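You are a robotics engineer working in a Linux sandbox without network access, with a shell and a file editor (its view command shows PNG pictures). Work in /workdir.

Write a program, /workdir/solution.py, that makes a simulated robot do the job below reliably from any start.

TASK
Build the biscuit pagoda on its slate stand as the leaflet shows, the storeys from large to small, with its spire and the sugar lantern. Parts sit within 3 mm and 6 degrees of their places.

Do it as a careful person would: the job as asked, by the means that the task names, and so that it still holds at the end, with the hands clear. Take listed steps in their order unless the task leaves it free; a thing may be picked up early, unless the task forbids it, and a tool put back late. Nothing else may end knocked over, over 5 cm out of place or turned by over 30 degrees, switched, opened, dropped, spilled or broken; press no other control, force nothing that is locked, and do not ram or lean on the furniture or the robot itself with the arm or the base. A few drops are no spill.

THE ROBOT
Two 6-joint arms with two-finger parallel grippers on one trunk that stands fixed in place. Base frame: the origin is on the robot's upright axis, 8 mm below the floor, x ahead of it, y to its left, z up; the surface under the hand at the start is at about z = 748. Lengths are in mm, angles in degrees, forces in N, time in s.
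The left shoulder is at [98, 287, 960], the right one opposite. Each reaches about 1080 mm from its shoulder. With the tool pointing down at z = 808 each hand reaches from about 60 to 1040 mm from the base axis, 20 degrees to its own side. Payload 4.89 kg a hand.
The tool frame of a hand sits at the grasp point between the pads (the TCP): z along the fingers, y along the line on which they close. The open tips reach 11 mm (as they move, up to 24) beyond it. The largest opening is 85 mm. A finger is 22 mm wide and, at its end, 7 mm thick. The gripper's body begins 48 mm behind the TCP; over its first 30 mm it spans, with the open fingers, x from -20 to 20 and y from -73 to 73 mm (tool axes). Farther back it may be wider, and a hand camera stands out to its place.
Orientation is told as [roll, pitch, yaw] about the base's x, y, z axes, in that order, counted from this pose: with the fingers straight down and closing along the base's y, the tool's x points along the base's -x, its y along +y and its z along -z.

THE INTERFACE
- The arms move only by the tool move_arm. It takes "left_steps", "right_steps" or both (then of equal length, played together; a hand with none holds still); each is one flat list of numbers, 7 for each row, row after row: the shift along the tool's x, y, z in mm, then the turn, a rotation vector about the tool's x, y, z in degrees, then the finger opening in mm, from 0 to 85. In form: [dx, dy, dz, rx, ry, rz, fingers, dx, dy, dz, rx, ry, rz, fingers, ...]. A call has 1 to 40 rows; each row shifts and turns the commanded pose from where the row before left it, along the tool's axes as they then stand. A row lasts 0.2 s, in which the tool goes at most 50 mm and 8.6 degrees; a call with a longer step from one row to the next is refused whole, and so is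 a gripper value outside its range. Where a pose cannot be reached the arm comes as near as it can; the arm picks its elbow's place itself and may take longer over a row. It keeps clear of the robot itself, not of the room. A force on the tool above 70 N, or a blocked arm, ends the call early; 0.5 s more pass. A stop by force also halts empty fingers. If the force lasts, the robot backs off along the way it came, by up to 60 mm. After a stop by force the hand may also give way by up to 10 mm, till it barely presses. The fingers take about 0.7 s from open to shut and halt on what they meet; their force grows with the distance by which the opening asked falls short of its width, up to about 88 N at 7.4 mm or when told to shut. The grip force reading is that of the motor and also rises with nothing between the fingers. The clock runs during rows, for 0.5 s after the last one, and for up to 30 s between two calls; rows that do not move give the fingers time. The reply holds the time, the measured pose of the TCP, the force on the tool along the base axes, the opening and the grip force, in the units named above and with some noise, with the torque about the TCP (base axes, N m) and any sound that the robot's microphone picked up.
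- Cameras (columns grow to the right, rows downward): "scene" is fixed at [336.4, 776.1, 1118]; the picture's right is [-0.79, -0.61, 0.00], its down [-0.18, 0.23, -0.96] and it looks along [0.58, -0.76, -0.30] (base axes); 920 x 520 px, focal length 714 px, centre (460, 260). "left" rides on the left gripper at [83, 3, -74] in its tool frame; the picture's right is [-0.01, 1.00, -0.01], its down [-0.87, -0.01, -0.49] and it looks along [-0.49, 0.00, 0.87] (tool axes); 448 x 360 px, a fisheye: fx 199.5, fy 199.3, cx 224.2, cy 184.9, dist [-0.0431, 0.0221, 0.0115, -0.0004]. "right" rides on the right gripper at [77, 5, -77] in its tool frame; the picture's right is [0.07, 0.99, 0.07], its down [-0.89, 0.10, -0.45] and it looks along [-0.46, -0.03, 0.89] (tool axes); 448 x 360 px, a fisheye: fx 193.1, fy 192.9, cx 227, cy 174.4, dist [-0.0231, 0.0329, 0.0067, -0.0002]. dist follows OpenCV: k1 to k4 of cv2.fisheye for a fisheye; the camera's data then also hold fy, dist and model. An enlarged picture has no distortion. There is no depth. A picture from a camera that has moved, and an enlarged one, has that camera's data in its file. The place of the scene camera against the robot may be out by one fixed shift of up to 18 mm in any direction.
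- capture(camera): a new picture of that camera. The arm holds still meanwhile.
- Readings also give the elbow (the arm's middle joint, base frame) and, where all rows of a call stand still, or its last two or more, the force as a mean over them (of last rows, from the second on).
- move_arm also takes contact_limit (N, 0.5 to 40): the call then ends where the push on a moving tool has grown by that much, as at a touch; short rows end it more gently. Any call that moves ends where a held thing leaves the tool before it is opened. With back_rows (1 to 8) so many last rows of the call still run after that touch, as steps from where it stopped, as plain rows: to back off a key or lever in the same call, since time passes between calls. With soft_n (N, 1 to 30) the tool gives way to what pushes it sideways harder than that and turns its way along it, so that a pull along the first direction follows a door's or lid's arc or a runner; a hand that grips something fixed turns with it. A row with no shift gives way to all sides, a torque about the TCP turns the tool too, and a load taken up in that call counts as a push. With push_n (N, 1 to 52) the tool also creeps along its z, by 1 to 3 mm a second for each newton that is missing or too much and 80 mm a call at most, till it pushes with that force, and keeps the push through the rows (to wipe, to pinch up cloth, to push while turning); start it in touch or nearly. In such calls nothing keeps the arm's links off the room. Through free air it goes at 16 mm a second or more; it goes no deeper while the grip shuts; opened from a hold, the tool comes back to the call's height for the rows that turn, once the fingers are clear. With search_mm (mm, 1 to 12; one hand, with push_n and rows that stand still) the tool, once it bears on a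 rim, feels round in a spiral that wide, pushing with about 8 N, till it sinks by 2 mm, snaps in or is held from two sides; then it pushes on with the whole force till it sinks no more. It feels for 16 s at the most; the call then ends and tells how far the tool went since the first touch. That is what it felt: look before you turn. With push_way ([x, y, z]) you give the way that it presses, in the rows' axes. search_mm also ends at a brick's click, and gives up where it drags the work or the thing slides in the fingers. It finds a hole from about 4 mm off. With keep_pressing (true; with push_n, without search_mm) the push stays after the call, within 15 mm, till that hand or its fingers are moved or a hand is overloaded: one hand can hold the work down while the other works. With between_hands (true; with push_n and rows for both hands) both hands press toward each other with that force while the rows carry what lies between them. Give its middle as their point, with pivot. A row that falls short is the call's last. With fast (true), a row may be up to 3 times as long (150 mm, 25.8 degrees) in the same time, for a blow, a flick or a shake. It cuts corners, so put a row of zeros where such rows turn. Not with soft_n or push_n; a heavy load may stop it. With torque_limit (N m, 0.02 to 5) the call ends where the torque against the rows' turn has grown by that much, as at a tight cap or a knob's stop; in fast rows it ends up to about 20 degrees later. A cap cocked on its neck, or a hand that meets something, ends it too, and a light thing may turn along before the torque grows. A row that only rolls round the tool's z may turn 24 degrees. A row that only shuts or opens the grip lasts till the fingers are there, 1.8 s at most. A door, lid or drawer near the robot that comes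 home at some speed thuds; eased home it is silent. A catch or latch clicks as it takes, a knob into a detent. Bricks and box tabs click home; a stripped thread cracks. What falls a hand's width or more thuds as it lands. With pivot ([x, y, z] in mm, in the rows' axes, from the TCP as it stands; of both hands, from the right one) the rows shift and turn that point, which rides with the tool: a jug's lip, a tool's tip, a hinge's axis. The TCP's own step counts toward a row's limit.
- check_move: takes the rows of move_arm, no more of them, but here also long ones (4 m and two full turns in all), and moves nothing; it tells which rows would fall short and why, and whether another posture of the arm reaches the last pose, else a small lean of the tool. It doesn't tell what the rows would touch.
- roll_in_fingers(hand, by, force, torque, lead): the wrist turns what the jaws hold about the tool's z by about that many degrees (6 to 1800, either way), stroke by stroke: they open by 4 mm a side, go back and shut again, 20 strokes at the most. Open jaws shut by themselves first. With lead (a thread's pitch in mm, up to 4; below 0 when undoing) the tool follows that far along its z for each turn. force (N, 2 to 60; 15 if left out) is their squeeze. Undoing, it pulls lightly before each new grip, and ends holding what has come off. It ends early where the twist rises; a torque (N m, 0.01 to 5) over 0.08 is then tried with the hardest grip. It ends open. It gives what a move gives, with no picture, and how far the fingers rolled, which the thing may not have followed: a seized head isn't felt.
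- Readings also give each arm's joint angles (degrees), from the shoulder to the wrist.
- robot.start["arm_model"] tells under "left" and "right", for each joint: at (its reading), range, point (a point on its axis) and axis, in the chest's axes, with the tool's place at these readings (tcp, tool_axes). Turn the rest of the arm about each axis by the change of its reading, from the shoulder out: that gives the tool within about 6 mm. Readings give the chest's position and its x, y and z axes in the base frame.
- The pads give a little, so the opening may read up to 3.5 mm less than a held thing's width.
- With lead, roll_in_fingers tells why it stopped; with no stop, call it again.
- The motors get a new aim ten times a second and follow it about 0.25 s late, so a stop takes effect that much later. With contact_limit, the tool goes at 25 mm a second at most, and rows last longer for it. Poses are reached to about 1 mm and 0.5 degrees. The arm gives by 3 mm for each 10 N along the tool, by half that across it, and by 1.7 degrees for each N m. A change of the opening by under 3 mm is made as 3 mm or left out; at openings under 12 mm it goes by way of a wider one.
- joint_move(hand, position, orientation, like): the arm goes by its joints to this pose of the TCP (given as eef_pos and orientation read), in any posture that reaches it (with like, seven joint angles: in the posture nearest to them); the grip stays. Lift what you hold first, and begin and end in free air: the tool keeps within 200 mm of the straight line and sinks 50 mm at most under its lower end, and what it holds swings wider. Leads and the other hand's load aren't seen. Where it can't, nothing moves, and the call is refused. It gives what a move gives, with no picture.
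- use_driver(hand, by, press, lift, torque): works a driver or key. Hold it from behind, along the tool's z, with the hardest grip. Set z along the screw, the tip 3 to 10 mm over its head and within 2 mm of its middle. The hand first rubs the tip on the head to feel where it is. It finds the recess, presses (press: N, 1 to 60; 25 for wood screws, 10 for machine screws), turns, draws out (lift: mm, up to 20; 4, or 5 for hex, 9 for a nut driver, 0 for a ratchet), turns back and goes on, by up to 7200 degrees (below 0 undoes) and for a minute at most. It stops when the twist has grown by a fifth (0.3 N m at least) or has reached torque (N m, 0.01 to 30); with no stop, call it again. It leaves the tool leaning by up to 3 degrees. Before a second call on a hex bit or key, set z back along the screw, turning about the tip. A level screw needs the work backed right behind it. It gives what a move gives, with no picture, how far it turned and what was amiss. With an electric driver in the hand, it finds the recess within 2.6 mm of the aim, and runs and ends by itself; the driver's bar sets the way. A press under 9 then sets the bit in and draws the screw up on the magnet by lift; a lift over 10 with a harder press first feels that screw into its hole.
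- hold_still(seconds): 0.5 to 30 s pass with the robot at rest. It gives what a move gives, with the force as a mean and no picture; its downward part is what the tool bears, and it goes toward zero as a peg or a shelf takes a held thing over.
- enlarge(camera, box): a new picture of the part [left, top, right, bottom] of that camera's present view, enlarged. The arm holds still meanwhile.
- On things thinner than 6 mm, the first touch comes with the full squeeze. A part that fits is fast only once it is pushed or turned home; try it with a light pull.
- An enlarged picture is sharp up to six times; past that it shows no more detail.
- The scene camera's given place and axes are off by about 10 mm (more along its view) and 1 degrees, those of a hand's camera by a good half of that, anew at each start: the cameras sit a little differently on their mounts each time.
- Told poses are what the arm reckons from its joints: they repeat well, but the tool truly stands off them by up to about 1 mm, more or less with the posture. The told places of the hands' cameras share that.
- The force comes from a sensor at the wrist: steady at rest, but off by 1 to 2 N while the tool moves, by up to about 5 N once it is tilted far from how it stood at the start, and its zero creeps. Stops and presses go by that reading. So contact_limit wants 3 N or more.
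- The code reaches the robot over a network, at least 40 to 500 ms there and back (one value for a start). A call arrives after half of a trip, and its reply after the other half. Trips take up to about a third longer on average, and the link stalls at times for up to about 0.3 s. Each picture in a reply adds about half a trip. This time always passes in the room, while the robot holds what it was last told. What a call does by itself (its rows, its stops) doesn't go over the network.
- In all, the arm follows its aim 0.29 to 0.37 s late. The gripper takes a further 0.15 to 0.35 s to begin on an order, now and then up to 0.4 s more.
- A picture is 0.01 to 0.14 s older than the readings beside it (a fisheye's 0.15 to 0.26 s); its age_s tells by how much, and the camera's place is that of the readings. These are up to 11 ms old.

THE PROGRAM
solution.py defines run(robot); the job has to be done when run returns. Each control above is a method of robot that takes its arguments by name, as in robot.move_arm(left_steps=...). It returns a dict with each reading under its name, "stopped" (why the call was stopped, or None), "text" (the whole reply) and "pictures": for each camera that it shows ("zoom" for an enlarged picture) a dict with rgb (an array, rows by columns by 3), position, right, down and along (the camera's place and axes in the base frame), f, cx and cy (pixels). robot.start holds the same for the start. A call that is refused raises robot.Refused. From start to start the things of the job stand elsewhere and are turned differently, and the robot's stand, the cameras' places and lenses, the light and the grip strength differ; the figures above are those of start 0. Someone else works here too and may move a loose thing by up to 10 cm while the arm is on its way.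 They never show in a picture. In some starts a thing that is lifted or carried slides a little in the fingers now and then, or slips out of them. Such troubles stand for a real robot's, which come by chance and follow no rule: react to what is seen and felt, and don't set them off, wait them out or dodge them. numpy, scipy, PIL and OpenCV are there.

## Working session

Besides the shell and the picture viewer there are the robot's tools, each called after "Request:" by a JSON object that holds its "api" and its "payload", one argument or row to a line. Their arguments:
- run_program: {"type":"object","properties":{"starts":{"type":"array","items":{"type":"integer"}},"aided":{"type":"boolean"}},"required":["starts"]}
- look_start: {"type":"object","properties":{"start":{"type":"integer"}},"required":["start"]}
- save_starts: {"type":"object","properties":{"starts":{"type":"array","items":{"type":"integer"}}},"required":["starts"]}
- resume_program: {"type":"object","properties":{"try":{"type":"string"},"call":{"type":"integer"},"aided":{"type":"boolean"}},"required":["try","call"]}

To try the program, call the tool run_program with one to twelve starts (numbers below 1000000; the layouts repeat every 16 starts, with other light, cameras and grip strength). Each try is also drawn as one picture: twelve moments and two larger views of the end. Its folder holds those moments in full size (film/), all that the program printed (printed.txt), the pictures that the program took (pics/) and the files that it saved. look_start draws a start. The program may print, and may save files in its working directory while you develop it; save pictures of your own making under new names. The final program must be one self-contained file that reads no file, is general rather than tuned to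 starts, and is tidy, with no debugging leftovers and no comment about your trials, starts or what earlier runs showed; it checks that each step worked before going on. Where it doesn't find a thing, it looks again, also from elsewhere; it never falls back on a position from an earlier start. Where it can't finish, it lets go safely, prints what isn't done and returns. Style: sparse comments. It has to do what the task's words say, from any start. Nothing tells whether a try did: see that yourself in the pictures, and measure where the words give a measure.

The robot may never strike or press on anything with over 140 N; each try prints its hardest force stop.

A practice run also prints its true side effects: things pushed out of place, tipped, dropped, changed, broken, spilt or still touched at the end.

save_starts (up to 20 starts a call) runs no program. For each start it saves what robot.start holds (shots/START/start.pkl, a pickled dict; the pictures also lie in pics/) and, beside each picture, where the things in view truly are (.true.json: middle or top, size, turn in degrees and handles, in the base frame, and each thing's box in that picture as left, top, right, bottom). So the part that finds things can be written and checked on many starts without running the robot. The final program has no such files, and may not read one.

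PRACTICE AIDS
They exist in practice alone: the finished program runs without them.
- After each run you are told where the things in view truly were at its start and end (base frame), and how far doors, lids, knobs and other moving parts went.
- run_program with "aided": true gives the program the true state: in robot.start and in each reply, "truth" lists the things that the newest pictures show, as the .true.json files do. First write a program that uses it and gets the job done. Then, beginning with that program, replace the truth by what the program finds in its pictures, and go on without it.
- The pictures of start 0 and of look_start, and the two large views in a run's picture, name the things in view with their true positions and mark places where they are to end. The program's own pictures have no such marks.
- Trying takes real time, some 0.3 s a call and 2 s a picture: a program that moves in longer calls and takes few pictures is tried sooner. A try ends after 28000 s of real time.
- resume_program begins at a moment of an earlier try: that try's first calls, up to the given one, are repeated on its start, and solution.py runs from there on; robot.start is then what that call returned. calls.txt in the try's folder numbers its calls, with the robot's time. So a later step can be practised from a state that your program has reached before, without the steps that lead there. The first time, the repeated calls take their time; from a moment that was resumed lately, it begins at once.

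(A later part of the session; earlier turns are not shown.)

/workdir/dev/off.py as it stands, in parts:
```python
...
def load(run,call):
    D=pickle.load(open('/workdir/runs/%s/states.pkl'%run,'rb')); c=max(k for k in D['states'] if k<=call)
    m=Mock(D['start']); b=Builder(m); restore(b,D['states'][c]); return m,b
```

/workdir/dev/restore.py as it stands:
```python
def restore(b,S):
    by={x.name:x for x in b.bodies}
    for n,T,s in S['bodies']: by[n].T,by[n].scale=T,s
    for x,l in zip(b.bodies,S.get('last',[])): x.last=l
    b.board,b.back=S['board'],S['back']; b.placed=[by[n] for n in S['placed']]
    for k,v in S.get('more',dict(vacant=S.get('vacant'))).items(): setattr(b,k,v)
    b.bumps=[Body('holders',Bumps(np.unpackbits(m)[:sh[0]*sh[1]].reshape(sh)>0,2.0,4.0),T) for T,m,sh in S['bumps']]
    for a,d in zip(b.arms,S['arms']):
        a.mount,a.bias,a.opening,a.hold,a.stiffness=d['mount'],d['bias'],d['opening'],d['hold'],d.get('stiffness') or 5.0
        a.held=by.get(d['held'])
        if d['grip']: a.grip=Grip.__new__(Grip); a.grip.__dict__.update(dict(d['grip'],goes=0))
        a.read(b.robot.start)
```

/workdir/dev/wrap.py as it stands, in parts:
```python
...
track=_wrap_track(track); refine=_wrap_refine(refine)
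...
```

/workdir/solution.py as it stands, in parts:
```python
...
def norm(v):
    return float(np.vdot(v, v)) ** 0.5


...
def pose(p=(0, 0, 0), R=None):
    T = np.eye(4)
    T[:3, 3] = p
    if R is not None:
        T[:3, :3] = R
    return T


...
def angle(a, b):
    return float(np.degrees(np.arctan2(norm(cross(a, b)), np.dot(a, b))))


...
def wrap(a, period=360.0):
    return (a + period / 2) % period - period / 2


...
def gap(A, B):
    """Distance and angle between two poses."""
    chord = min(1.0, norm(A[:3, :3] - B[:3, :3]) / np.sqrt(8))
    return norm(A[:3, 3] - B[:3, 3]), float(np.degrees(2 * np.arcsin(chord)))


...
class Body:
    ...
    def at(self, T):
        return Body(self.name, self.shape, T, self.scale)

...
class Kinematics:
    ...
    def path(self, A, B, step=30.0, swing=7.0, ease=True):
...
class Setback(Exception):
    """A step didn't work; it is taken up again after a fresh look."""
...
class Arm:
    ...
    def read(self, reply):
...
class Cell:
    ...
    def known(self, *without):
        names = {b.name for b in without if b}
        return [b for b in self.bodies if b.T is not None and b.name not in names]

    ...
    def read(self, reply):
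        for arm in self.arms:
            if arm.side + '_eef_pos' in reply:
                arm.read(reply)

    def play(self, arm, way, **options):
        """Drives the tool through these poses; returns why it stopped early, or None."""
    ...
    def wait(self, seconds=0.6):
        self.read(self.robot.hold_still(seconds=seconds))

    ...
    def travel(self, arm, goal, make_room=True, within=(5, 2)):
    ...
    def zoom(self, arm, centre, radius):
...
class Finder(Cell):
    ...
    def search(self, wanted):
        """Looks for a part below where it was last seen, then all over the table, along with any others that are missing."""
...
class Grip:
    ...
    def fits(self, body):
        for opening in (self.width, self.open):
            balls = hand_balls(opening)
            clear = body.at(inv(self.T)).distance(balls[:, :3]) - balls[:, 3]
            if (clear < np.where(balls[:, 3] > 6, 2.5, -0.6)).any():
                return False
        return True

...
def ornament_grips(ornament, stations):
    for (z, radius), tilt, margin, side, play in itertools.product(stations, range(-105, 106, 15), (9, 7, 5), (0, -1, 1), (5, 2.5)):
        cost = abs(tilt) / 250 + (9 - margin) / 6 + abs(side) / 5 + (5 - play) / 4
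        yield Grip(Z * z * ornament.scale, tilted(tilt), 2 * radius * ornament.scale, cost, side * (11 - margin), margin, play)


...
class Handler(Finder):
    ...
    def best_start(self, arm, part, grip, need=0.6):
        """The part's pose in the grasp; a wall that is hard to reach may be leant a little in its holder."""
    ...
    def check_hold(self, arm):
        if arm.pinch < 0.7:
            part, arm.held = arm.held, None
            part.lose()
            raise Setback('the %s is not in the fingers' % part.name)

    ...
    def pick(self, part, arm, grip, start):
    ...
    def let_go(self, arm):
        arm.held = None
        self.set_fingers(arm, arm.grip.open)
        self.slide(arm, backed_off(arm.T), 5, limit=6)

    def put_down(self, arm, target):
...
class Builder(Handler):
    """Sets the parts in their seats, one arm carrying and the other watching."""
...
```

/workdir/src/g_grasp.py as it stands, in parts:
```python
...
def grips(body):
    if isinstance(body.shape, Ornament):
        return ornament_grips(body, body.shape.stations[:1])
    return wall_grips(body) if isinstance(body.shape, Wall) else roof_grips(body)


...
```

```bash
cd /workdir && cat > dev/mkex.py <<'E'
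# mkex.py EXFILE RUN... -> solution.py that starts from each run's surveyed state and calls ex(b, start number)
import sys,pickle,glob,base64,zlib
S={}
for run in sys.argv[2:]:
    D=pickle.load(open('/workdir/runs/%s/states.pkl'%run,'rb')); c=sorted(D['states'])[1]
    S[tuple(D['start']['left_eef_pos'])+tuple(D['start']['pictures']['left']['position'])]=(int(run.split('start')[1]),D['states'][c])
blob=base64.b64encode(zlib.compress(pickle.dumps(S))).decode()
src=''.join(open(f).read() for f in sorted(glob.glob('/workdir/src/*.py'))+['/workdir/dev/wrap.py','/workdir/dev/run_full.py','/workdir/dev/restore.py',sys.argv[1]])
src+='''
import base64,zlib
_S=_pk.loads(zlib.decompress(base64.b64decode(%r)))
def _run(robot):
    key=np.r_[robot.start['left_eef_pos'],robot.start['pictures']['left']['position']]
    n,S=_S[min(_S,key=lambda k:norm(key-k))]
    b=Builder(robot); restore(b,S)
    for a in b.arms: a.opening=85.0
    ex(b,n)
'''%blob
open('/workdir/solution.py','w').write(src)
E
cat > dev/ex7.py <<'E'
def shake(b,part,station,force,rows):
    arm=b.arms[1]; done=0; part.shape.pinch=force; print(part.name,station,force,end=': ')
    for k in range(6):
        try:
            if part.T is None: b.search(part)
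            opts=[]
            for g in sorted(ornament_grips(part,[part.shape.stations[station]]),key=lambda g:g.cost)[:80]:
                if g.fits(part):
                    c,T=b.best_start(arm,part,g); opts.append((c+g.cost,g,T))
            c,g,T=min(opts,key=lambda o:o[0])
            if np.isinf(c): print('no grip'); return
            b.pick(part,arm,g,T); P=arm.T.copy(); print('[F%.0f w%.1f t%.0f]'%(arm.pinch,arm.width-g.width,angle(g.T[:3,2],-Z)),end=' ')
            A=pose((790,-330,b.board+125),P[:3,:3]); B=pose((790,-90,b.board+140),P[:3,:3]); n=0
            b.travel(arm,A)
            while done<rows:
                way=arm.kin.path(arm.T,B,30)+arm.kin.path(B,A,30)
                st=b.play(arm,way); n+=len(way); done+=len(way)
                if st: raise Setback('drop at %d'%n)
            seen=part.at(part.T); b.wait(); track([b.zoom(arm,part.middle,part.radius)],seen,(3,1,3,2,8,2),b.known(),arm.T[:3,:3])
            print('held %d slid %.1f/%.1f F%.0f'%(n,*gap(seen.T,part.T),arm.pinch))
            b.put_down(arm,T); return
        except Setback as e:
            print(str(e)[:30],end='; '); b.wait(1)
            with contextlib.suppress(Setback):
                if arm.held: b.check_hold(arm); b.let_go(arm)
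    print()
def ex(b,n):
    shake(b,b.spire,0,8,600)
E
python dev/mkex.py dev/ex7.py 024_start{17,20,3,22} && python -c "import solution"
```

```text
(no output)
```

Request:
{"api": "run_program", "payload": {
  "starts": [17,20,22],
  "aided": true
}}

```text
start 17: the program ran to its end; ended at 251 s after 99 calls; force stops 0; side effects: none; picture: runs/025_start17/film.png
truly, at the start (base frame, mm): slate pagoda stand middle [817.0, 89.0, 760.0], turned 14.0 degrees; large wall biscuit middle [968.0, 378.0, 783.0], turned -118.0 degrees; large chocolate roof middle [917.0, -101.0, 761.0], turned 89.0 degrees; large wall biscuit middle [743.0, 353.0, 783.0], turned -118.0 degrees; middle wall biscuit middle [826.0, 309.0, 783.0], turned -118.0 degrees; small wall biscuit middle [908.0, 265.0, 783.0], turned -118.0 degrees; middle chocolate roof middle [908.0, -236.0, 761.0], turned -91.0 degrees; small wall biscuit middle [886.0, 422.0, 783.0], turned -118.0 degrees; small chocolate roof middle [766.0, -76.0, 761.0], turned 164.0 degrees; middle wall biscuit middle [804.0, 466.0, 783.0], turned -118.0 degrees; gilded chocolate spire middle [1022.0, -221.0, 776.0], turned 101.0 degrees; sugar lantern middle [816.0, -272.0, 781.0], turned 112.0 degrees; ornament holder middle [764.0, -238.0, 757.0], turned -91.0 degrees; white prep board middle [849.0, 92.0, 743.0], turned -91.0 degrees; biscuit holder middle [856.0, 366.0, 755.0], turned 62.0 degrees
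truly, at the end (base frame, mm): slate pagoda stand middle [817.0, 89.0, 760.0], turned 14.0 degrees; large wall biscuit middle [968.0, 378.0, 783.0], turned -118.0 degrees; large chocolate roof middle [917.0, -101.0, 761.0], turned 89.0 degrees; large wall biscuit middle [743.0, 353.0, 783.0], turned -118.0 degrees; middle wall biscuit middle [826.0, 309.0, 783.0], turned -118.0 degrees; small wall biscuit middle [908.0, 265.0, 783.0], turned -118.0 degrees; middle chocolate roof middle [908.0, -236.0, 761.0], turned -91.0 degrees; small wall biscuit middle [886.0, 422.0, 783.0], turned -118.0 degrees; small chocolate roof middle [766.0, -76.0, 761.0], turned 164.0 degrees; middle wall biscuit middle [804.0, 466.0, 783.0], turned -118.0 degrees; gilded chocolate spire middle [797.0, -256.0, 761.0], turned -169.0 degrees; sugar lantern middle [816.0, -272.0, 781.0], turned 112.0 degrees; ornament holder middle [764.0, -238.0, 757.0], turned -91.0 degrees; biscuit holder middle [856.0, 366.0, 755.0], turned 62.0 degrees; white prep board middle [849.0, 92.0, 743.0], turned -91.0 degrees
spire 0 8: [F7 w-0.6 t30] drop at 431; no grip
calls 99 clock 250.8 cpu 13

start 20: the program ran to its end; ended at 346 s after 131 calls; force stops 0; side effects: none; picture: runs/025_start20/film.png
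truly, at the start (base frame, mm): slate pagoda stand middle [871.0, 90.0, 758.0], turned 99.0 degrees; large wall biscuit middle [942.0, 385.0, 780.0], turned -100.0 degrees; large chocolate roof middle [932.0, -120.0, 759.0], turned 14.0 degrees; large wall biscuit middle [737.0, 293.0, 780.0], turned -100.0 degrees; middle wall biscuit middle [829.0, 277.0, 780.0], turned -100.0 degrees; small wall biscuit middle [920.0, 260.0, 780.0], turned -100.0 degrees; middle chocolate roof middle [905.0, -288.0, 759.0], turned 71.0 degrees; small wall biscuit middle [851.0, 401.0, 780.0], turned -100.0 degrees; small chocolate roof middle [762.0, -113.0, 759.0], turned -18.0 degrees; middle wall biscuit middle [760.0, 417.0, 780.0], turned -100.0 degrees; gilded chocolate spire middle [811.0, -396.0, 773.0], turned -64.0 degrees; sugar lantern middle [695.0, -304.0, 779.0], turned -131.0 degrees; ornament holder middle [774.0, -274.0, 754.0], turned -90.0 degrees; biscuit holder middle [840.0, 339.0, 753.0], turned 80.0 degrees
truly, at the end (base frame, mm): slate pagoda stand middle [871.0, 90.0, 758.0], turned 99.0 degrees; large wall biscuit middle [942.0, 385.0, 780.0], turned -100.0 degrees; large chocolate roof middle [932.0, -120.0, 759.0], turned 14.0 degrees; large wall biscuit middle [737.0, 293.0, 780.0], turned -100.0 degrees; middle wall biscuit middle [829.0, 277.0, 780.0], turned -100.0 degrees; small wall biscuit middle [920.0, 260.0, 780.0], turned -100.0 degrees; middle chocolate roof middle [905.0, -288.0, 759.0], turned 71.0 degrees; small wall biscuit middle [851.0, 401.0, 780.0], turned -100.0 degrees; small chocolate roof middle [762.0, -113.0, 759.0], turned -18.0 degrees; middle wall biscuit middle [760.0, 417.0, 780.0], turned -100.0 degrees; gilded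 chocolate spire middle [830.0, -234.0, 756.0], turned -59.0 degrees; sugar lantern middle [695.0, -304.0, 779.0], turned -131.0 degrees; ornament holder middle [774.0, -274.0, 754.0], turned -90.0 degrees; white prep board middle [849.0, 65.0, 740.0], turned -90.0 degrees; yuzu petit macaron middle [770.0, -223.0, 486.0], turned -90.0 degrees; matcha mini canele middle [770.0, -160.0, 492.0], turned -90.0 degrees
spire 0 8: [F8 w-0.3 t0] drop at 496; [F5 w-0.7 t105] held 117 slid 1.6/1.4 F5
calls 131 clock 346.2 cpu 15

start 22: the program ran to its end; ended at 192 s after 46 calls; force stops 0; side effects: the hand isn't clear of pagoda spire; picture: runs/025_start22/film.png
truly, at the start (base frame, mm): slate pagoda stand middle [811.0, 144.0, 772.0], turned -33.0 degrees; large wall biscuit middle [741.0, 348.0, 794.0], turned 55.0 degrees; large chocolate roof middle [921.0, -104.0, 773.0], turned 99.0 degrees; large wall biscuit middle [965.0, 347.0, 794.0], turned 55.0 degrees; middle wall biscuit middle [889.0, 399.0, 794.0], turned 55.0 degrees; small wall biscuit middle [813.0, 452.0, 794.0], turned 55.0 degrees; middle chocolate roof middle [919.0, -255.0, 773.0], turned 177.0 degrees; small wall biscuit middle [817.0, 295.0, 794.0], turned 55.0 degrees; small chocolate roof middle [756.0, -86.0, 773.0], turned -87.0 degrees; middle wall biscuit middle [894.0, 243.0, 794.0], turned 55.0 degrees; gilded chocolate spire middle [682.0, -265.0, 799.0], turned -35.0 degrees; sugar lantern middle [710.0, -384.0, 781.0], turned 129.0 degrees; ornament holder middle [768.0, -225.0, 768.0], turned -92.0 degrees; biscuit holder middle [853.0, 347.0, 767.0], turned -125.0 degrees
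truly, at the end (base frame, mm): slate pagoda stand middle [811.0, 144.0, 772.0], turned -33.0 degrees; large wall biscuit middle [741.0, 348.0, 794.0], turned 55.0 degrees; large chocolate roof middle [921.0, -104.0, 773.0], turned 99.0 degrees; large wall biscuit middle [965.0, 347.0, 794.0], turned 55.0 degrees; middle wall biscuit middle [889.0, 399.0, 794.0], turned 55.0 degrees; small wall biscuit middle [813.0, 452.0, 794.0], turned 55.0 degrees; middle chocolate roof middle [919.0, -255.0, 773.0], turned 177.0 degrees; small wall biscuit middle [817.0, 295.0, 794.0], turned 55.0 degrees; small chocolate roof middle [756.0, -86.0, 773.0], turned -87.0 degrees; middle wall biscuit middle [894.0, 243.0, 794.0], turned 55.0 degrees; gilded chocolate spire middle [682.0, -266.0, 799.0], turned -35.0 degrees; sugar lantern middle [710.0, -384.0, 781.0], turned 129.0 degrees; ornament holder middle [768.0, -225.0, 768.0], turned -92.0 degrees; white prep board middle [854.0, 105.0, 754.0], turned -92.0 degrees; biscuit holder middle [853.0, 347.0, 767.0], turned -125.0 degrees
spire 0 8: [F6 w-0.1 t0] held 618 slid 1.3/0.5 F6
calls 46 clock 191.5 cpu 3
```

```bash
cd /workdir && python - <<'E'
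s=open('dev/ex7.py').read()
s=s.replace("arm=b.arms[1];","arm=b.arms[0 if isinstance(part.shape,Wall) else 1];")
s=s.replace("sorted(ornament_grips(part,[part.shape.stations[station]]),","sorted(ornament_grips(part,[part.shape.stations[station]]) if isinstance(part.shape,Ornament) else grips(part),")
s=s.replace("n=0\n","n=0\n            if arm.side=='left': A[1,3],B[1,3]=280,40\n")
s=s[:s.index('def ex(')]+'''def ex(b,n):
    if n==17: shake(b,b.parts[3],0,5,1500)
    elif n==20: shake(b,b.parts[8],0,11,1500)
    else: shake(b,b.spire,0,8,2000)
'''
open('dev/ex7.py','w').write(s)
E
python dev/mkex.py dev/ex7.py 024_start{17,20,3,22} && python -c "import solution"
```

```text
(no output)
```

Request:
{"api": "run_program", "payload": {
  "starts": [17,20,22,3],
  "aided": true
}}

```text
start 17: the program ran to its end; ended at 392 s after 83 calls; force stops 0; side effects: none; picture: runs/026_start17/film.png
truly, at the start (base frame, mm): slate pagoda stand middle [817.0, 89.0, 760.0], turned 14.0 degrees; large wall biscuit middle [968.0, 378.0, 783.0], turned -118.0 degrees; large chocolate roof middle [917.0, -101.0, 761.0], turned 89.0 degrees; large wall biscuit middle [743.0, 353.0, 783.0], turned -118.0 degrees; middle wall biscuit middle [826.0, 309.0, 783.0], turned -118.0 degrees; small wall biscuit middle [908.0, 265.0, 783.0], turned -118.0 degrees; middle chocolate roof middle [908.0, -236.0, 761.0], turned -91.0 degrees; small wall biscuit middle [886.0, 422.0, 783.0], turned -118.0 degrees; small chocolate roof middle [766.0, -76.0, 761.0], turned 164.0 degrees; middle wall biscuit middle [804.0, 466.0, 783.0], turned -118.0 degrees; gilded chocolate spire middle [1022.0, -221.0, 776.0], turned 101.0 degrees; sugar lantern middle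 [816.0, -272.0, 781.0], turned 112.0 degrees; ornament holder middle [764.0, -238.0, 757.0], turned -91.0 degrees; white prep board middle [849.0, 92.0, 743.0], turned -91.0 degrees; biscuit holder middle [856.0, 366.0, 755.0], turned 62.0 degrees
truly, at the end (base frame, mm): slate pagoda stand middle [817.0, 89.0, 760.0], turned 14.0 degrees; large wall biscuit middle [968.0, 378.0, 783.0], turned -118.0 degrees; large chocolate roof middle [917.0, -101.0, 761.0], turned 89.0 degrees; large wall biscuit middle [743.0, 353.0, 783.0], turned -118.0 degrees; middle wall biscuit middle [826.0, 309.0, 783.0], turned -118.0 degrees; small wall biscuit middle [908.0, 265.0, 783.0], turned -118.0 degrees; middle chocolate roof middle [908.0, -236.0, 761.0], turned -91.0 degrees; small wall biscuit middle [886.0, 422.0, 783.0], turned -118.0 degrees; small chocolate roof middle [766.0, -76.0, 761.0], turned 164.0 degrees; middle wall biscuit middle [803.0, 466.0, 783.0], turned -118.0 degrees; gilded chocolate spire middle [1022.0, -221.0, 776.0], turned 101.0 degrees; sugar lantern middle [816.0, -272.0, 781.0], turned 112.0 degrees; biscuit holder middle [856.0, 366.0, 755.0], turned 62.0 degrees; ornament holder middle [764.0, -238.0, 757.0], turned -91.0 degrees; white prep board middle [849.0, 92.0, 743.0], turned -91.0 degrees; leaflet middle [1145.0, 208.0, 870.0], turned -92.0 degrees
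middle wall, slot up 0 5: [F5 w-0.1 t0] held 1507 slid 0.3/0.5 F5
calls 83 clock 391.6 cpu 2

start 20: the program ran to its end; ended at 862 s after 320 calls; force stops 0; side effects: none; picture: runs/026_start20/film.png
truly, at the start (base frame, mm): slate pagoda stand middle [871.0, 90.0, 758.0], turned 99.0 degrees; large wall biscuit middle [942.0, 385.0, 780.0], turned -100.0 degrees; large chocolate roof middle [932.0, -120.0, 759.0], turned 14.0 degrees; large wall biscuit middle [737.0, 293.0, 780.0], turned -100.0 degrees; middle wall biscuit middle [829.0, 277.0, 780.0], turned -100.0 degrees; small wall biscuit middle [920.0, 260.0, 780.0], turned -100.0 degrees; middle chocolate roof middle [905.0, -288.0, 759.0], turned 71.0 degrees; small wall biscuit middle [851.0, 401.0, 780.0], turned -100.0 degrees; small chocolate roof middle [762.0, -113.0, 759.0], turned -18.0 degrees; middle wall biscuit middle [760.0, 417.0, 780.0], turned -100.0 degrees; gilded chocolate spire middle [811.0, -396.0, 773.0], turned -64.0 degrees; sugar lantern middle [695.0, -304.0, 779.0], turned -131.0 degrees; ornament holder middle [774.0, -274.0, 754.0], turned -90.0 degrees; biscuit holder middle [840.0, 339.0, 753.0], turned 80.0 degrees
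truly, at the end (base frame, mm): slate pagoda stand middle [871.0, 90.0, 758.0], turned 99.0 degrees; large wall biscuit middle [942.0, 385.0, 780.0], turned -100.0 degrees; large chocolate roof middle [932.0, -120.0, 759.0], turned 14.0 degrees; large wall biscuit middle [737.0, 293.0, 780.0], turned -100.0 degrees; middle wall biscuit middle [829.0, 277.0, 780.0], turned -100.0 degrees; small wall biscuit middle [920.0, 260.0, 780.0], turned -100.0 degrees; middle chocolate roof middle [907.0, -289.0, 759.0], turned 71.0 degrees; small wall biscuit middle [851.0, 401.0, 780.0], turned -100.0 degrees; small chocolate roof middle [797.0, -298.0, 773.0], turned -20.0 degrees; middle wall biscuit middle [760.0, 417.0, 780.0], turned -100.0 degrees; gilded chocolate spire middle [811.0, -396.0, 773.0], turned -64.0 degrees; sugar lantern middle [695.0, -304.0, 779.0], turned -131.0 degrees; ornament holder middle [774.0, -274.0, 754.0], turned -90.0 degrees; yuzu petit macaron middle [770.0, -223.0, 486.0], turned -90.0 degrees; white prep board middle [849.0, 65.0, 740.0], turned -90.0 degrees; matcha mini canele middle [770.0, -160.0, 492.0], turned -90.0 degrees
small roof 0 11: [F16 w-0.1 t0] drop at 288; [F16 w-0.1 t0] drop at 261; [F17 w-0.1 t0] drop at 763; [F16 w-0.1 t0] held 192 slid 4.8/1.4 F17
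stopped in row 7 (right hand):; [F16 w-0.1 t0] stopped in row 6 (right hand):; [F17 w-0.1 t0] held 0 slid 0.8/0.5 F17
calls 320 clock 861.7 cpu 44

start 22: the program ran to its end; ended at 523 s after 104 calls; force stops 0; side effects: the hand isn't clear of pagoda spire; picture: runs/026_start22/film.png
truly, at the start (base frame, mm): slate pagoda stand middle [811.0, 144.0, 772.0], turned -33.0 degrees; large wall biscuit middle [741.0, 348.0, 794.0], turned 55.0 degrees; large chocolate roof middle [921.0, -104.0, 773.0], turned 99.0 degrees; large wall biscuit middle [965.0, 347.0, 794.0], turned 55.0 degrees; middle wall biscuit middle [889.0, 399.0, 794.0], turned 55.0 degrees; small wall biscuit middle [813.0, 452.0, 794.0], turned 55.0 degrees; middle chocolate roof middle [919.0, -255.0, 773.0], turned 177.0 degrees; small wall biscuit middle [817.0, 295.0, 794.0], turned 55.0 degrees; small chocolate roof middle [756.0, -86.0, 773.0], turned -87.0 degrees; middle wall biscuit middle [894.0, 243.0, 794.0], turned 55.0 degrees; gilded chocolate spire middle [682.0, -265.0, 799.0], turned -35.0 degrees; sugar lantern middle [710.0, -384.0, 781.0], turned 129.0 degrees; ornament holder middle [768.0, -225.0, 768.0], turned -92.0 degrees; biscuit holder middle [853.0, 347.0, 767.0], turned -125.0 degrees
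truly, at the end (base frame, mm): slate pagoda stand middle [811.0, 144.0, 772.0], turned -33.0 degrees; large wall biscuit middle [741.0, 348.0, 794.0], turned 55.0 degrees; large chocolate roof middle [921.0, -104.0, 773.0], turned 99.0 degrees; large wall biscuit middle [965.0, 347.0, 794.0], turned 55.0 degrees; middle wall biscuit middle [889.0, 399.0, 794.0], turned 55.0 degrees; small wall biscuit middle [813.0, 452.0, 794.0], turned 55.0 degrees; middle chocolate roof middle [919.0, -255.0, 773.0], turned 177.0 degrees; small wall biscuit middle [817.0, 295.0, 794.0], turned 55.0 degrees; small chocolate roof middle [756.0, -86.0, 773.0], turned -87.0 degrees; middle wall biscuit middle [894.0, 243.0, 794.0], turned 55.0 degrees; gilded chocolate spire middle [682.0, -265.0, 799.0], turned -36.0 degrees; sugar lantern middle [710.0, -384.0, 781.0], turned 129.0 degrees; ornament holder middle [768.0, -225.0, 768.0], turned -92.0 degrees; white prep board middle [854.0, 105.0, 754.0], turned -92.0 degrees; biscuit holder middle [853.0, 347.0, 767.0], turned -125.0 degrees
spire 0 8: [F6 w-0.1 t0] held 2010 slid 1.4/0.4 F6
calls 104 clock 523.0 cpu 3

start 3: the program ran to its end; ended at 979 s after 372 calls; force stops 0; side effects: pagoda lantern on the floor; picture: runs/026_start3/film.png
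truly, at the start (base frame, mm): slate pagoda stand middle [812.0, 184.0, 760.0], turned -80.0 degrees; large wall biscuit middle [870.0, 567.0, 782.0], turned -61.0 degrees; large chocolate roof middle [925.0, -3.0, 761.0], turned -96.0 degrees; large wall biscuit middle [773.0, 370.0, 782.0], turned -61.0 degrees; middle wall biscuit middle [852.0, 414.0, 782.0], turned -61.0 degrees; small wall biscuit middle [931.0, 459.0, 782.0], turned -61.0 degrees; middle chocolate roof middle [924.0, -145.0, 761.0], turned 179.0 degrees; small wall biscuit middle [791.0, 523.0, 782.0], turned -61.0 degrees; small chocolate roof middle [774.0, 3.0, 761.0], turned 102.0 degrees; middle wall biscuit middle [712.0, 478.0, 782.0], turned -61.0 degrees; gilded chocolate spire middle [824.0, -201.0, 786.0], turned -76.0 degrees; sugar lantern middle [748.0, -198.0, 784.0], turned -40.0 degrees; ornament holder middle [772.0, -143.0, 757.0], turned 38.0 degrees; biscuit holder middle [822.0, 469.0, 755.0], turned 119.0 degrees; white prep board middle [835.0, 193.0, 743.0], turned -88.0 degrees
truly, at the end (base frame, mm): slate pagoda stand middle [812.0, 184.0, 760.0], turned -80.0 degrees; large wall biscuit middle [870.0, 567.0, 782.0], turned -61.0 degrees; large chocolate roof middle [925.0, -3.0, 761.0], turned -96.0 degrees; large wall biscuit middle [773.0, 370.0, 782.0], turned -61.0 degrees; middle wall biscuit middle [852.0, 414.0, 782.0], turned -61.0 degrees; small wall biscuit middle [931.0, 459.0, 782.0], turned -61.0 degrees; middle chocolate roof middle [924.0, -145.0, 761.0], turned 179.0 degrees; small wall biscuit middle [791.0, 523.0, 782.0], turned -61.0 degrees; small chocolate roof middle [774.0, 3.0, 761.0], turned 102.0 degrees; middle wall biscuit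 middle [712.0, 478.0, 782.0], turned -61.0 degrees; gilded chocolate spire middle [769.0, -135.0, 760.0], turned -147.0 degrees; ornament holder middle [772.0, -141.0, 757.0], turned 39.0 degrees; white prep board middle [835.0, 193.0, 743.0], turned -88.0 degrees; matcha mini canele middle [754.0, -51.0, 495.0], turned -88.0 degrees; yuzu petit macaron middle [757.0, -115.0, 488.0], turned -88.0 degrees; raspberry mini canele middle [752.0, 12.0, 495.0], turned -88.0 degrees
spire 0 8: [F6 w-0.7 t0] drop at 72; [F6 w-0.4 t90] drop at 691; [F6 w-0.4 t90] drop at 24; [F7 w-0.7 t90] drop at 885; [F9 w-0.4 t90] drop at 262; no grip
calls 372 clock 978.6 cpu 38
```

```bash
cd /workdir && ls && wc -l src/*.py
```

```text
dev
pics
runs
shots
solution.py
src
start0
   96 src/a_geom.py
  334 src/b_shapes.py
  338 src/c_vision.py
  122 src/d_kin.py
  296 src/e_cell.py
  267 src/f_find.py
  266 src/g_grasp.py
  348 src/h_build.py
 2067 total
```

```bash
cd /workdir && cat src/g_grasp.py
```

```text
# ---------------------------------------------------------------- taking parts

STANDOFF = 50.0
SPARE = 7.0
EDGEWISE = 4.0  # cost of gripping a biscuit by its edges, which may crumble
THINNEST = 5.9  # asked to close further, the jaws bite with their full force


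class Grip:
    """A way to hold a part: the tool's pose in the part's frame, with the contact at (side, depth) on the pads."""

    def __init__(self, contact, R, width, cost, side=0.0, depth=11.0, play=6.0):
        self.T = pose(np.array(contact) - R @ (side, 0, tip_reach(width) - depth), R)
        self.width, self.open, self.cost = width, min(width + 2 * play, 85.0), cost
        self.goes = 0

    def fits(self, body):
        for opening in (self.width, self.open):
            balls = hand_balls(opening)
            clear = body.at(inv(self.T)).distance(balls[:, :3]) - balls[:, 3]
            if (clear < np.where(balls[:, 3] > 6, 2.5, -0.6)).any():
                return False
        return True

    def clear_of(self, other):
        mine, its = (np.vstack([hand_balls(opening) for opening in (g.width, g.open)]) for g in (self, other))
        return float((cdist(apply(self.T, mine[:, :3]), apply(other.T, its[:, :3])) - mine[:, 3:] - its[:, 3]).min())


def tilted(degrees):
    return rot(Y * degrees) @ DOWN


def shallow_grip(frame, tilt, low, high, width, cost, play=6.0):
    """Grips the band between two heights in a frame, with the pads' lowest corner on its lower edge."""
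    pad = lattice((-11, 0, -36), (11, 0, 0), 1).reshape(-1, 3) @ tilted(tilt).T
    rise = low - pad[:, 2].min()
    across = pad[pad[:, 2] + rise < high, 0].mean()
    return Grip(apply(frame, (-across, 0, rise)), frame[:3, :3] @ tilted(tilt), width, cost, depth=0, play=play)


def wall_grips(wall):
    s, length = wall.scale, 2 * wall.shape.half * wall.scale
    for tilt, x, z in itertools.product(range(-180, 180, 15), (0, -18, 18, -24, 24, -30, 30), (10, -10)):
        if abs(x) < length / 2 - 6:
            yield Grip((x, 0, z), tilted(tilt), 7 * s, abs(tilt) / 100 + abs(x) / 30 + (z < 0) / 3, play=4.0)
    endwise, flat = turn(90 * Z), [turn(90 * X), turn(-90 * X)]
    if length < 79:
        for tilt, z in itertools.product(range(-180, 180, 10), (10, -10)):
            yield Grip(Z * z, endwise[:3, :3] @ tilted(tilt), length, EDGEWISE + abs(tilt) / 100 + (z < 0) / 3)
        for tilt, face in itertools.product(range(-60, 61, 15), flat):
            yield shallow_grip(face @ endwise, tilt, -2.2, 3.3, length, EDGEWISE + 1)
    end = max(31, wall.shape.half - 2) * s
    for x, width in ((0, 52 * s), (-end, 42 * s), (end, 42 * s)):
        for tilt, face in itertools.product(range(-45, 46, 15), flat):
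            yield shallow_grip(shifted(face, X * x), tilt, -2.2, 3.3, width, EDGEWISE + 1 + abs(tilt) / 60)


def roof_grips(roof):
    low, high, width = np.array([17.3, Roof.height, 2 * Roof.block]) * roof.scale
    for tilt in range(-60, 61, 6):
        yield shallow_grip(np.eye(4), tilt, low, high, width, abs(tilt) / 50)


def ornament_grips(ornament, stations):
    for (z, radius), tilt, margin, side, play in itertools.product(stations, range(-105, 106, 15), (9, 7, 5), (0, -1, 1), (5, 2.5)):
        cost = abs(tilt) / 250 + (9 - margin) / 6 + abs(side) / 5 + (5 - play) / 4
        yield Grip(Z * z * ornament.scale, tilted(tilt), 2 * radius * ornament.scale, cost, side * (11 - margin), margin, play)


def grips(body):
    if isinstance(body.shape, Ornament):
        return ornament_grips(body, body.shape.stations[:1])
    return wall_grips(body) if isinstance(body.shape, Wall) else roof_grips(body)


def twins(body, T):
    """The poses in which the body looks the same as in T."""
    if isinstance(body.shape, Ornament) and T[2, 2] < 0.995:
        T = pose(T[:3, 3], axes(T[:3, 2], cross(Z, T[:3, 2])))
    return [T @ turn(Z * spin) for spin in range(0, 360, body.shape.period)]


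def backed_off(T, distance=STANDOFF):
    return T @ pose(-Z * distance)


class Handler(Finder):
    """Plans grasps, picks parts up and puts them down."""

    def __init__(self, robot):
        super().__init__(robot)
        self.tried = []

    def strain(self, arm, body, grip, rise, floor, need):
        """How awkward it is to hold the body where it is and up to some height above; infinite if impossible."""
        T = body.T @ grip.T
        coming = [backed_off(T, d) for d in (0, 12, 28, STANDOFF)]
        going = [shifted(T, Z * rise * share) for share in (0, 0.4, 1)]
        spare = min(arm.kin.spare(P) for P in (T, coming[-1], going[-1]))
        if spare < SPARE or abs(arm.kin.roll(T)) > arm.kin.roll_limit - 10:
            return np.inf
        room = np.r_[self.room(arm, coming, grip.open, body, floor=floor), self.room(arm, going, grip.width, body, floor=floor)]
        if room.min() < need:
            return np.inf
        return (ramp(room.min(), 4, -4) * 2.4 + ramp(room[3], 25, 0) * 0.3 + ramp(spare, 45, 5) * 0.7
                + abs(arm.kin.roll(T)) / 900 + angle(T[:3, 2], -Z) / 300 + ramp(abs(T[1, 3] - arm.kin.base[1]), 480, 800))

    def best_target(self, arm, part, grip, targets, rise, need=0.6):
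        floor = min(apply(targets[0], part.shape.skin * part.scale)[:, 2].min(), self.board + 14)
        targets = [T for T in targets if (T @ grip.T)[2, 2] < 0.3 and arm.kin.spare(T @ grip.T) > SPARE]
        if targets:
            clear = self.clearance(carry(np.array(targets) @ grip.T, hand_balls(grip.open, arm.case)), part, floor)
            targets = list(itertools.compress(targets, clear >= need))
        return min(((self.strain(arm, part.at(T), grip, rise, floor, need), T) for T in targets[::1 + len(targets) // 14]),
                   key=lambda o: o[0], default=(np.inf, None))

    def best_start(self, arm, part, grip, need=0.6):
        """The part's pose in the grasp; a wall that is hard to reach may be leant a little in its holder."""
        best = self.best_target(arm, part, grip, twins(part, part.T), 20, need)
        foot = pose(Z * part.shape.low[2] * part.scale)
        for lean in (3, 6):
            if isinstance(part.shape, Wall) and part.T[2, 2] > 0.99 and best[0] > lean / 3:
                leant = twins(part, part.T @ foot @ turn(X * lean) @ inv(foot)) + twins(part, part.T @ foot @ turn(-X * lean) @ inv(foot))
                strain, T = self.best_target(arm, part, grip, leant, 20, need)
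                best = min(best, (strain + lean / 3, T), key=lambda o: o[0])
        return best

    def habit(self, arm, part, grip):
        """Cost of taking a part yet again in much the same way."""
        times = sum(a is arm and p is part and gap(T, grip.T)[1] < 20 for a, p, T in self.tried)
        return 1.2 * max(0, times - 1)

    def choose(self, part, options, targets, rise, need=0.6):
        """The best arm, grip, pose of the part in the grasp and target for a transfer, or None."""
        best, plan = np.inf, None
        for grip in sorted(options, key=lambda g: g.cost):
            if grip.cost > best - 0.5:
                break
            for arm in self.arms if grip.fits(part) else []:
                take, start = self.best_start(arm, part, grip, need)
                take += self.habit(arm, part, grip)
                if grip.cost + take < best:
                    put, target = self.best_target(arm, part, grip, targets, rise)
                    if grip.cost + take + put < best:
                        best, plan = grip.cost + take + put, (arm, grip, start, target)
        return plan

    def meeting(self, giver, first, second):
        """A pose in free air at which both arms can hold a part with these grips, or None."""
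        taker, a, b = self.other(giver), first.T[:3, 2], second.T[:3, 2]
        if not 55 < angle(a, b) < 150 or first.clear_of(second) < 5:
            return None
        for (x, height), dip, swing in itertools.product(((560, 220), (600, 380)), (45, 20, 70), (0, -20, 20)):
            R = rot(Z * swing) @ axes(rot(Y * dip) @ X, taker.kin.base - giver.kin.base) @ axes(a + b, a - b).T
            P = pose((x, 0, self.board + height), R)
            hands = (giver, P @ first.T), (taker, P @ second.T)
            if all(min(arm.kin.spare(Q, 0.85) for Q in (T, backed_off(T))) > 20 and abs(arm.kin.roll(T)) < 150
                   and self.room(arm, [T, backed_off(T)], 60).min() > 40 for arm, T in hands):
                mine, its = (arm.kin.balls(T) for arm, T in hands)
                if (cdist(mine[:, :3], its[:, :3]) - mine[:, 3:] - its[:, 3]).min() > 40:
                    return P
        return None

    def choose_handover(self, part, options, targets, rise):
        """The giving arm, its grip, the part's pose in it, the other arm's grip and where they meet, or None."""
        options = [g for g in options if g.fits(part)]
        plans = []
        for giver in self.arms:
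            takes = [(g, *self.best_start(giver, part, g)) for g in options]
            puts = [(g, self.best_target(self.other(giver), part, g, targets, rise)[0]) for g in options]
            plans += [(first.cost + take + second.cost + put, giver, first, start, second)
                      for first, take, start in takes for second, put in puts if np.isfinite(take + put)]
        for _, giver, first, start, second in sorted(plans, key=lambda p: p[0]):
            P = self.meeting(giver, first, second)
            if P is not None:
                return giver, first, start, second, P
        return None

    def confirm(self, part, views):
        """Refits a part; it counts as lost unless the newest picture bears it out."""
        holders = [arm for arm in self.arms if arm.held is part]
        for doubt in ((2, 2, 2, 1.5, 1.5, 1.5), (5, 5, 3, 6, 6, 6)):
            trial = part.at(part.T)
            track(views, trial, doubt, self.known())
            if agreement(views[-1:], trial, self.known()) > 0.5:
                part.T = trial.T
                for arm in holders:
                    arm.hold = inv(arm.T) @ part.T
                return
        if not holders:
            part.lose()
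        raise Setback('the %s is no longer where it was' % part.name)

    def check_hold(self, arm):
        if arm.pinch < 0.7:
            part, arm.held = arm.held, None
            part.lose()
            raise Setback('the %s is not in the fingers' % part.name)

    def close_on(self, arm, grip, force):
        """Closes the fingers with a little over this force; they land off the opening asked, so it may take a few goes."""
        aim = grip.width - 0.3 - 1.2 * force / arm.stiffness
        force = min(0.75 * force, 0.8 * arm.stiffness * (grip.width + 0.3 - THINNEST))
        for attempt in range(8):
            self.set_fingers(arm, max(aim, THINNEST))
            if not -3.5 < arm.width - grip.width < 2.5:
                break
            if arm.pinch > force * (1 - 0.06 * attempt):
                return True
            aim -= 0.6 * (force - arm.pinch) / arm.stiffness
            self.set_fingers(arm, min(grip.open, grip.width + 8) - 0.37 * (attempt % 3))
        return False

    def seize(self, arm, part, grip, offset):
        """Looks at the part from afar and from close by, then closes the fingers on it."""
        self.set_fingers(arm, 85)
        views = self.look(arm, part.middle, part.radius + 8, [part], 1, facing=part.T[:3, 1] if isinstance(part.shape, Wall) else None)
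        self.confirm(part, views)
        self.set_fingers(arm, grip.open)
        self.travel(arm, backed_off(part.T @ offset @ grip.T))
        self.wait()
        self.confirm(part, views + [self.zoom(arm, part.middle, part.radius)])
        start = part.T @ offset
        goal = start @ grip.T
        blocked = self.slide(arm, backed_off(goal, 28), 4, 5) or self.slide(arm, goal, 2, 5)
        if not blocked:
            self.settle(arm, goal)
        if blocked or not self.close_on(arm, grip, part.shape.pinch):
            self.set_fingers(arm, grip.open)
            self.slide(arm, backed_off(goal), 6)
            raise Setback('the fingers did not get hold of the %s' % part.name)
        arm.held, arm.hold, arm.grip = part, inv(arm.T) @ start, grip

    def pick(self, part, arm, grip, start):
        self.tried.append((arm, part, grip.T))
        self.seize(arm, part, grip, inv(part.T) @ start)
        stuck = self.slide(arm, shifted(arm.T, 20 * Z), 3, 15)
        self.check_hold(arm)
        if stuck:
            self.let_go(arm)
            raise Setback('the %s does not come free' % part.name)

    def hand_over(self, giver, grip, meeting):
        taker = self.other(giver)
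        self.park(taker)
        self.travel(giver, meeting @ inv(giver.hold))
        self.seize(taker, giver.held, grip, np.eye(4))
        self.let_go(giver)
        self.check_hold(taker)
        self.park(giver)

    def let_go(self, arm):
        arm.held = None
        self.set_fingers(arm, arm.grip.open)
        self.slide(arm, backed_off(arm.T), 5, limit=6)

    def put_down(self, arm, target):
        goal = target @ inv(arm.hold)
        self.travel(arm, shifted(goal, 25 * Z))
        if not self.slide(arm, shifted(goal, 4 * Z), 3, limit=4):
            self.slide(arm, shifted(goal, -0.5 * Z), 0.8, limit=4)
        self.check_hold(arm)
        self.let_go(arm)
```

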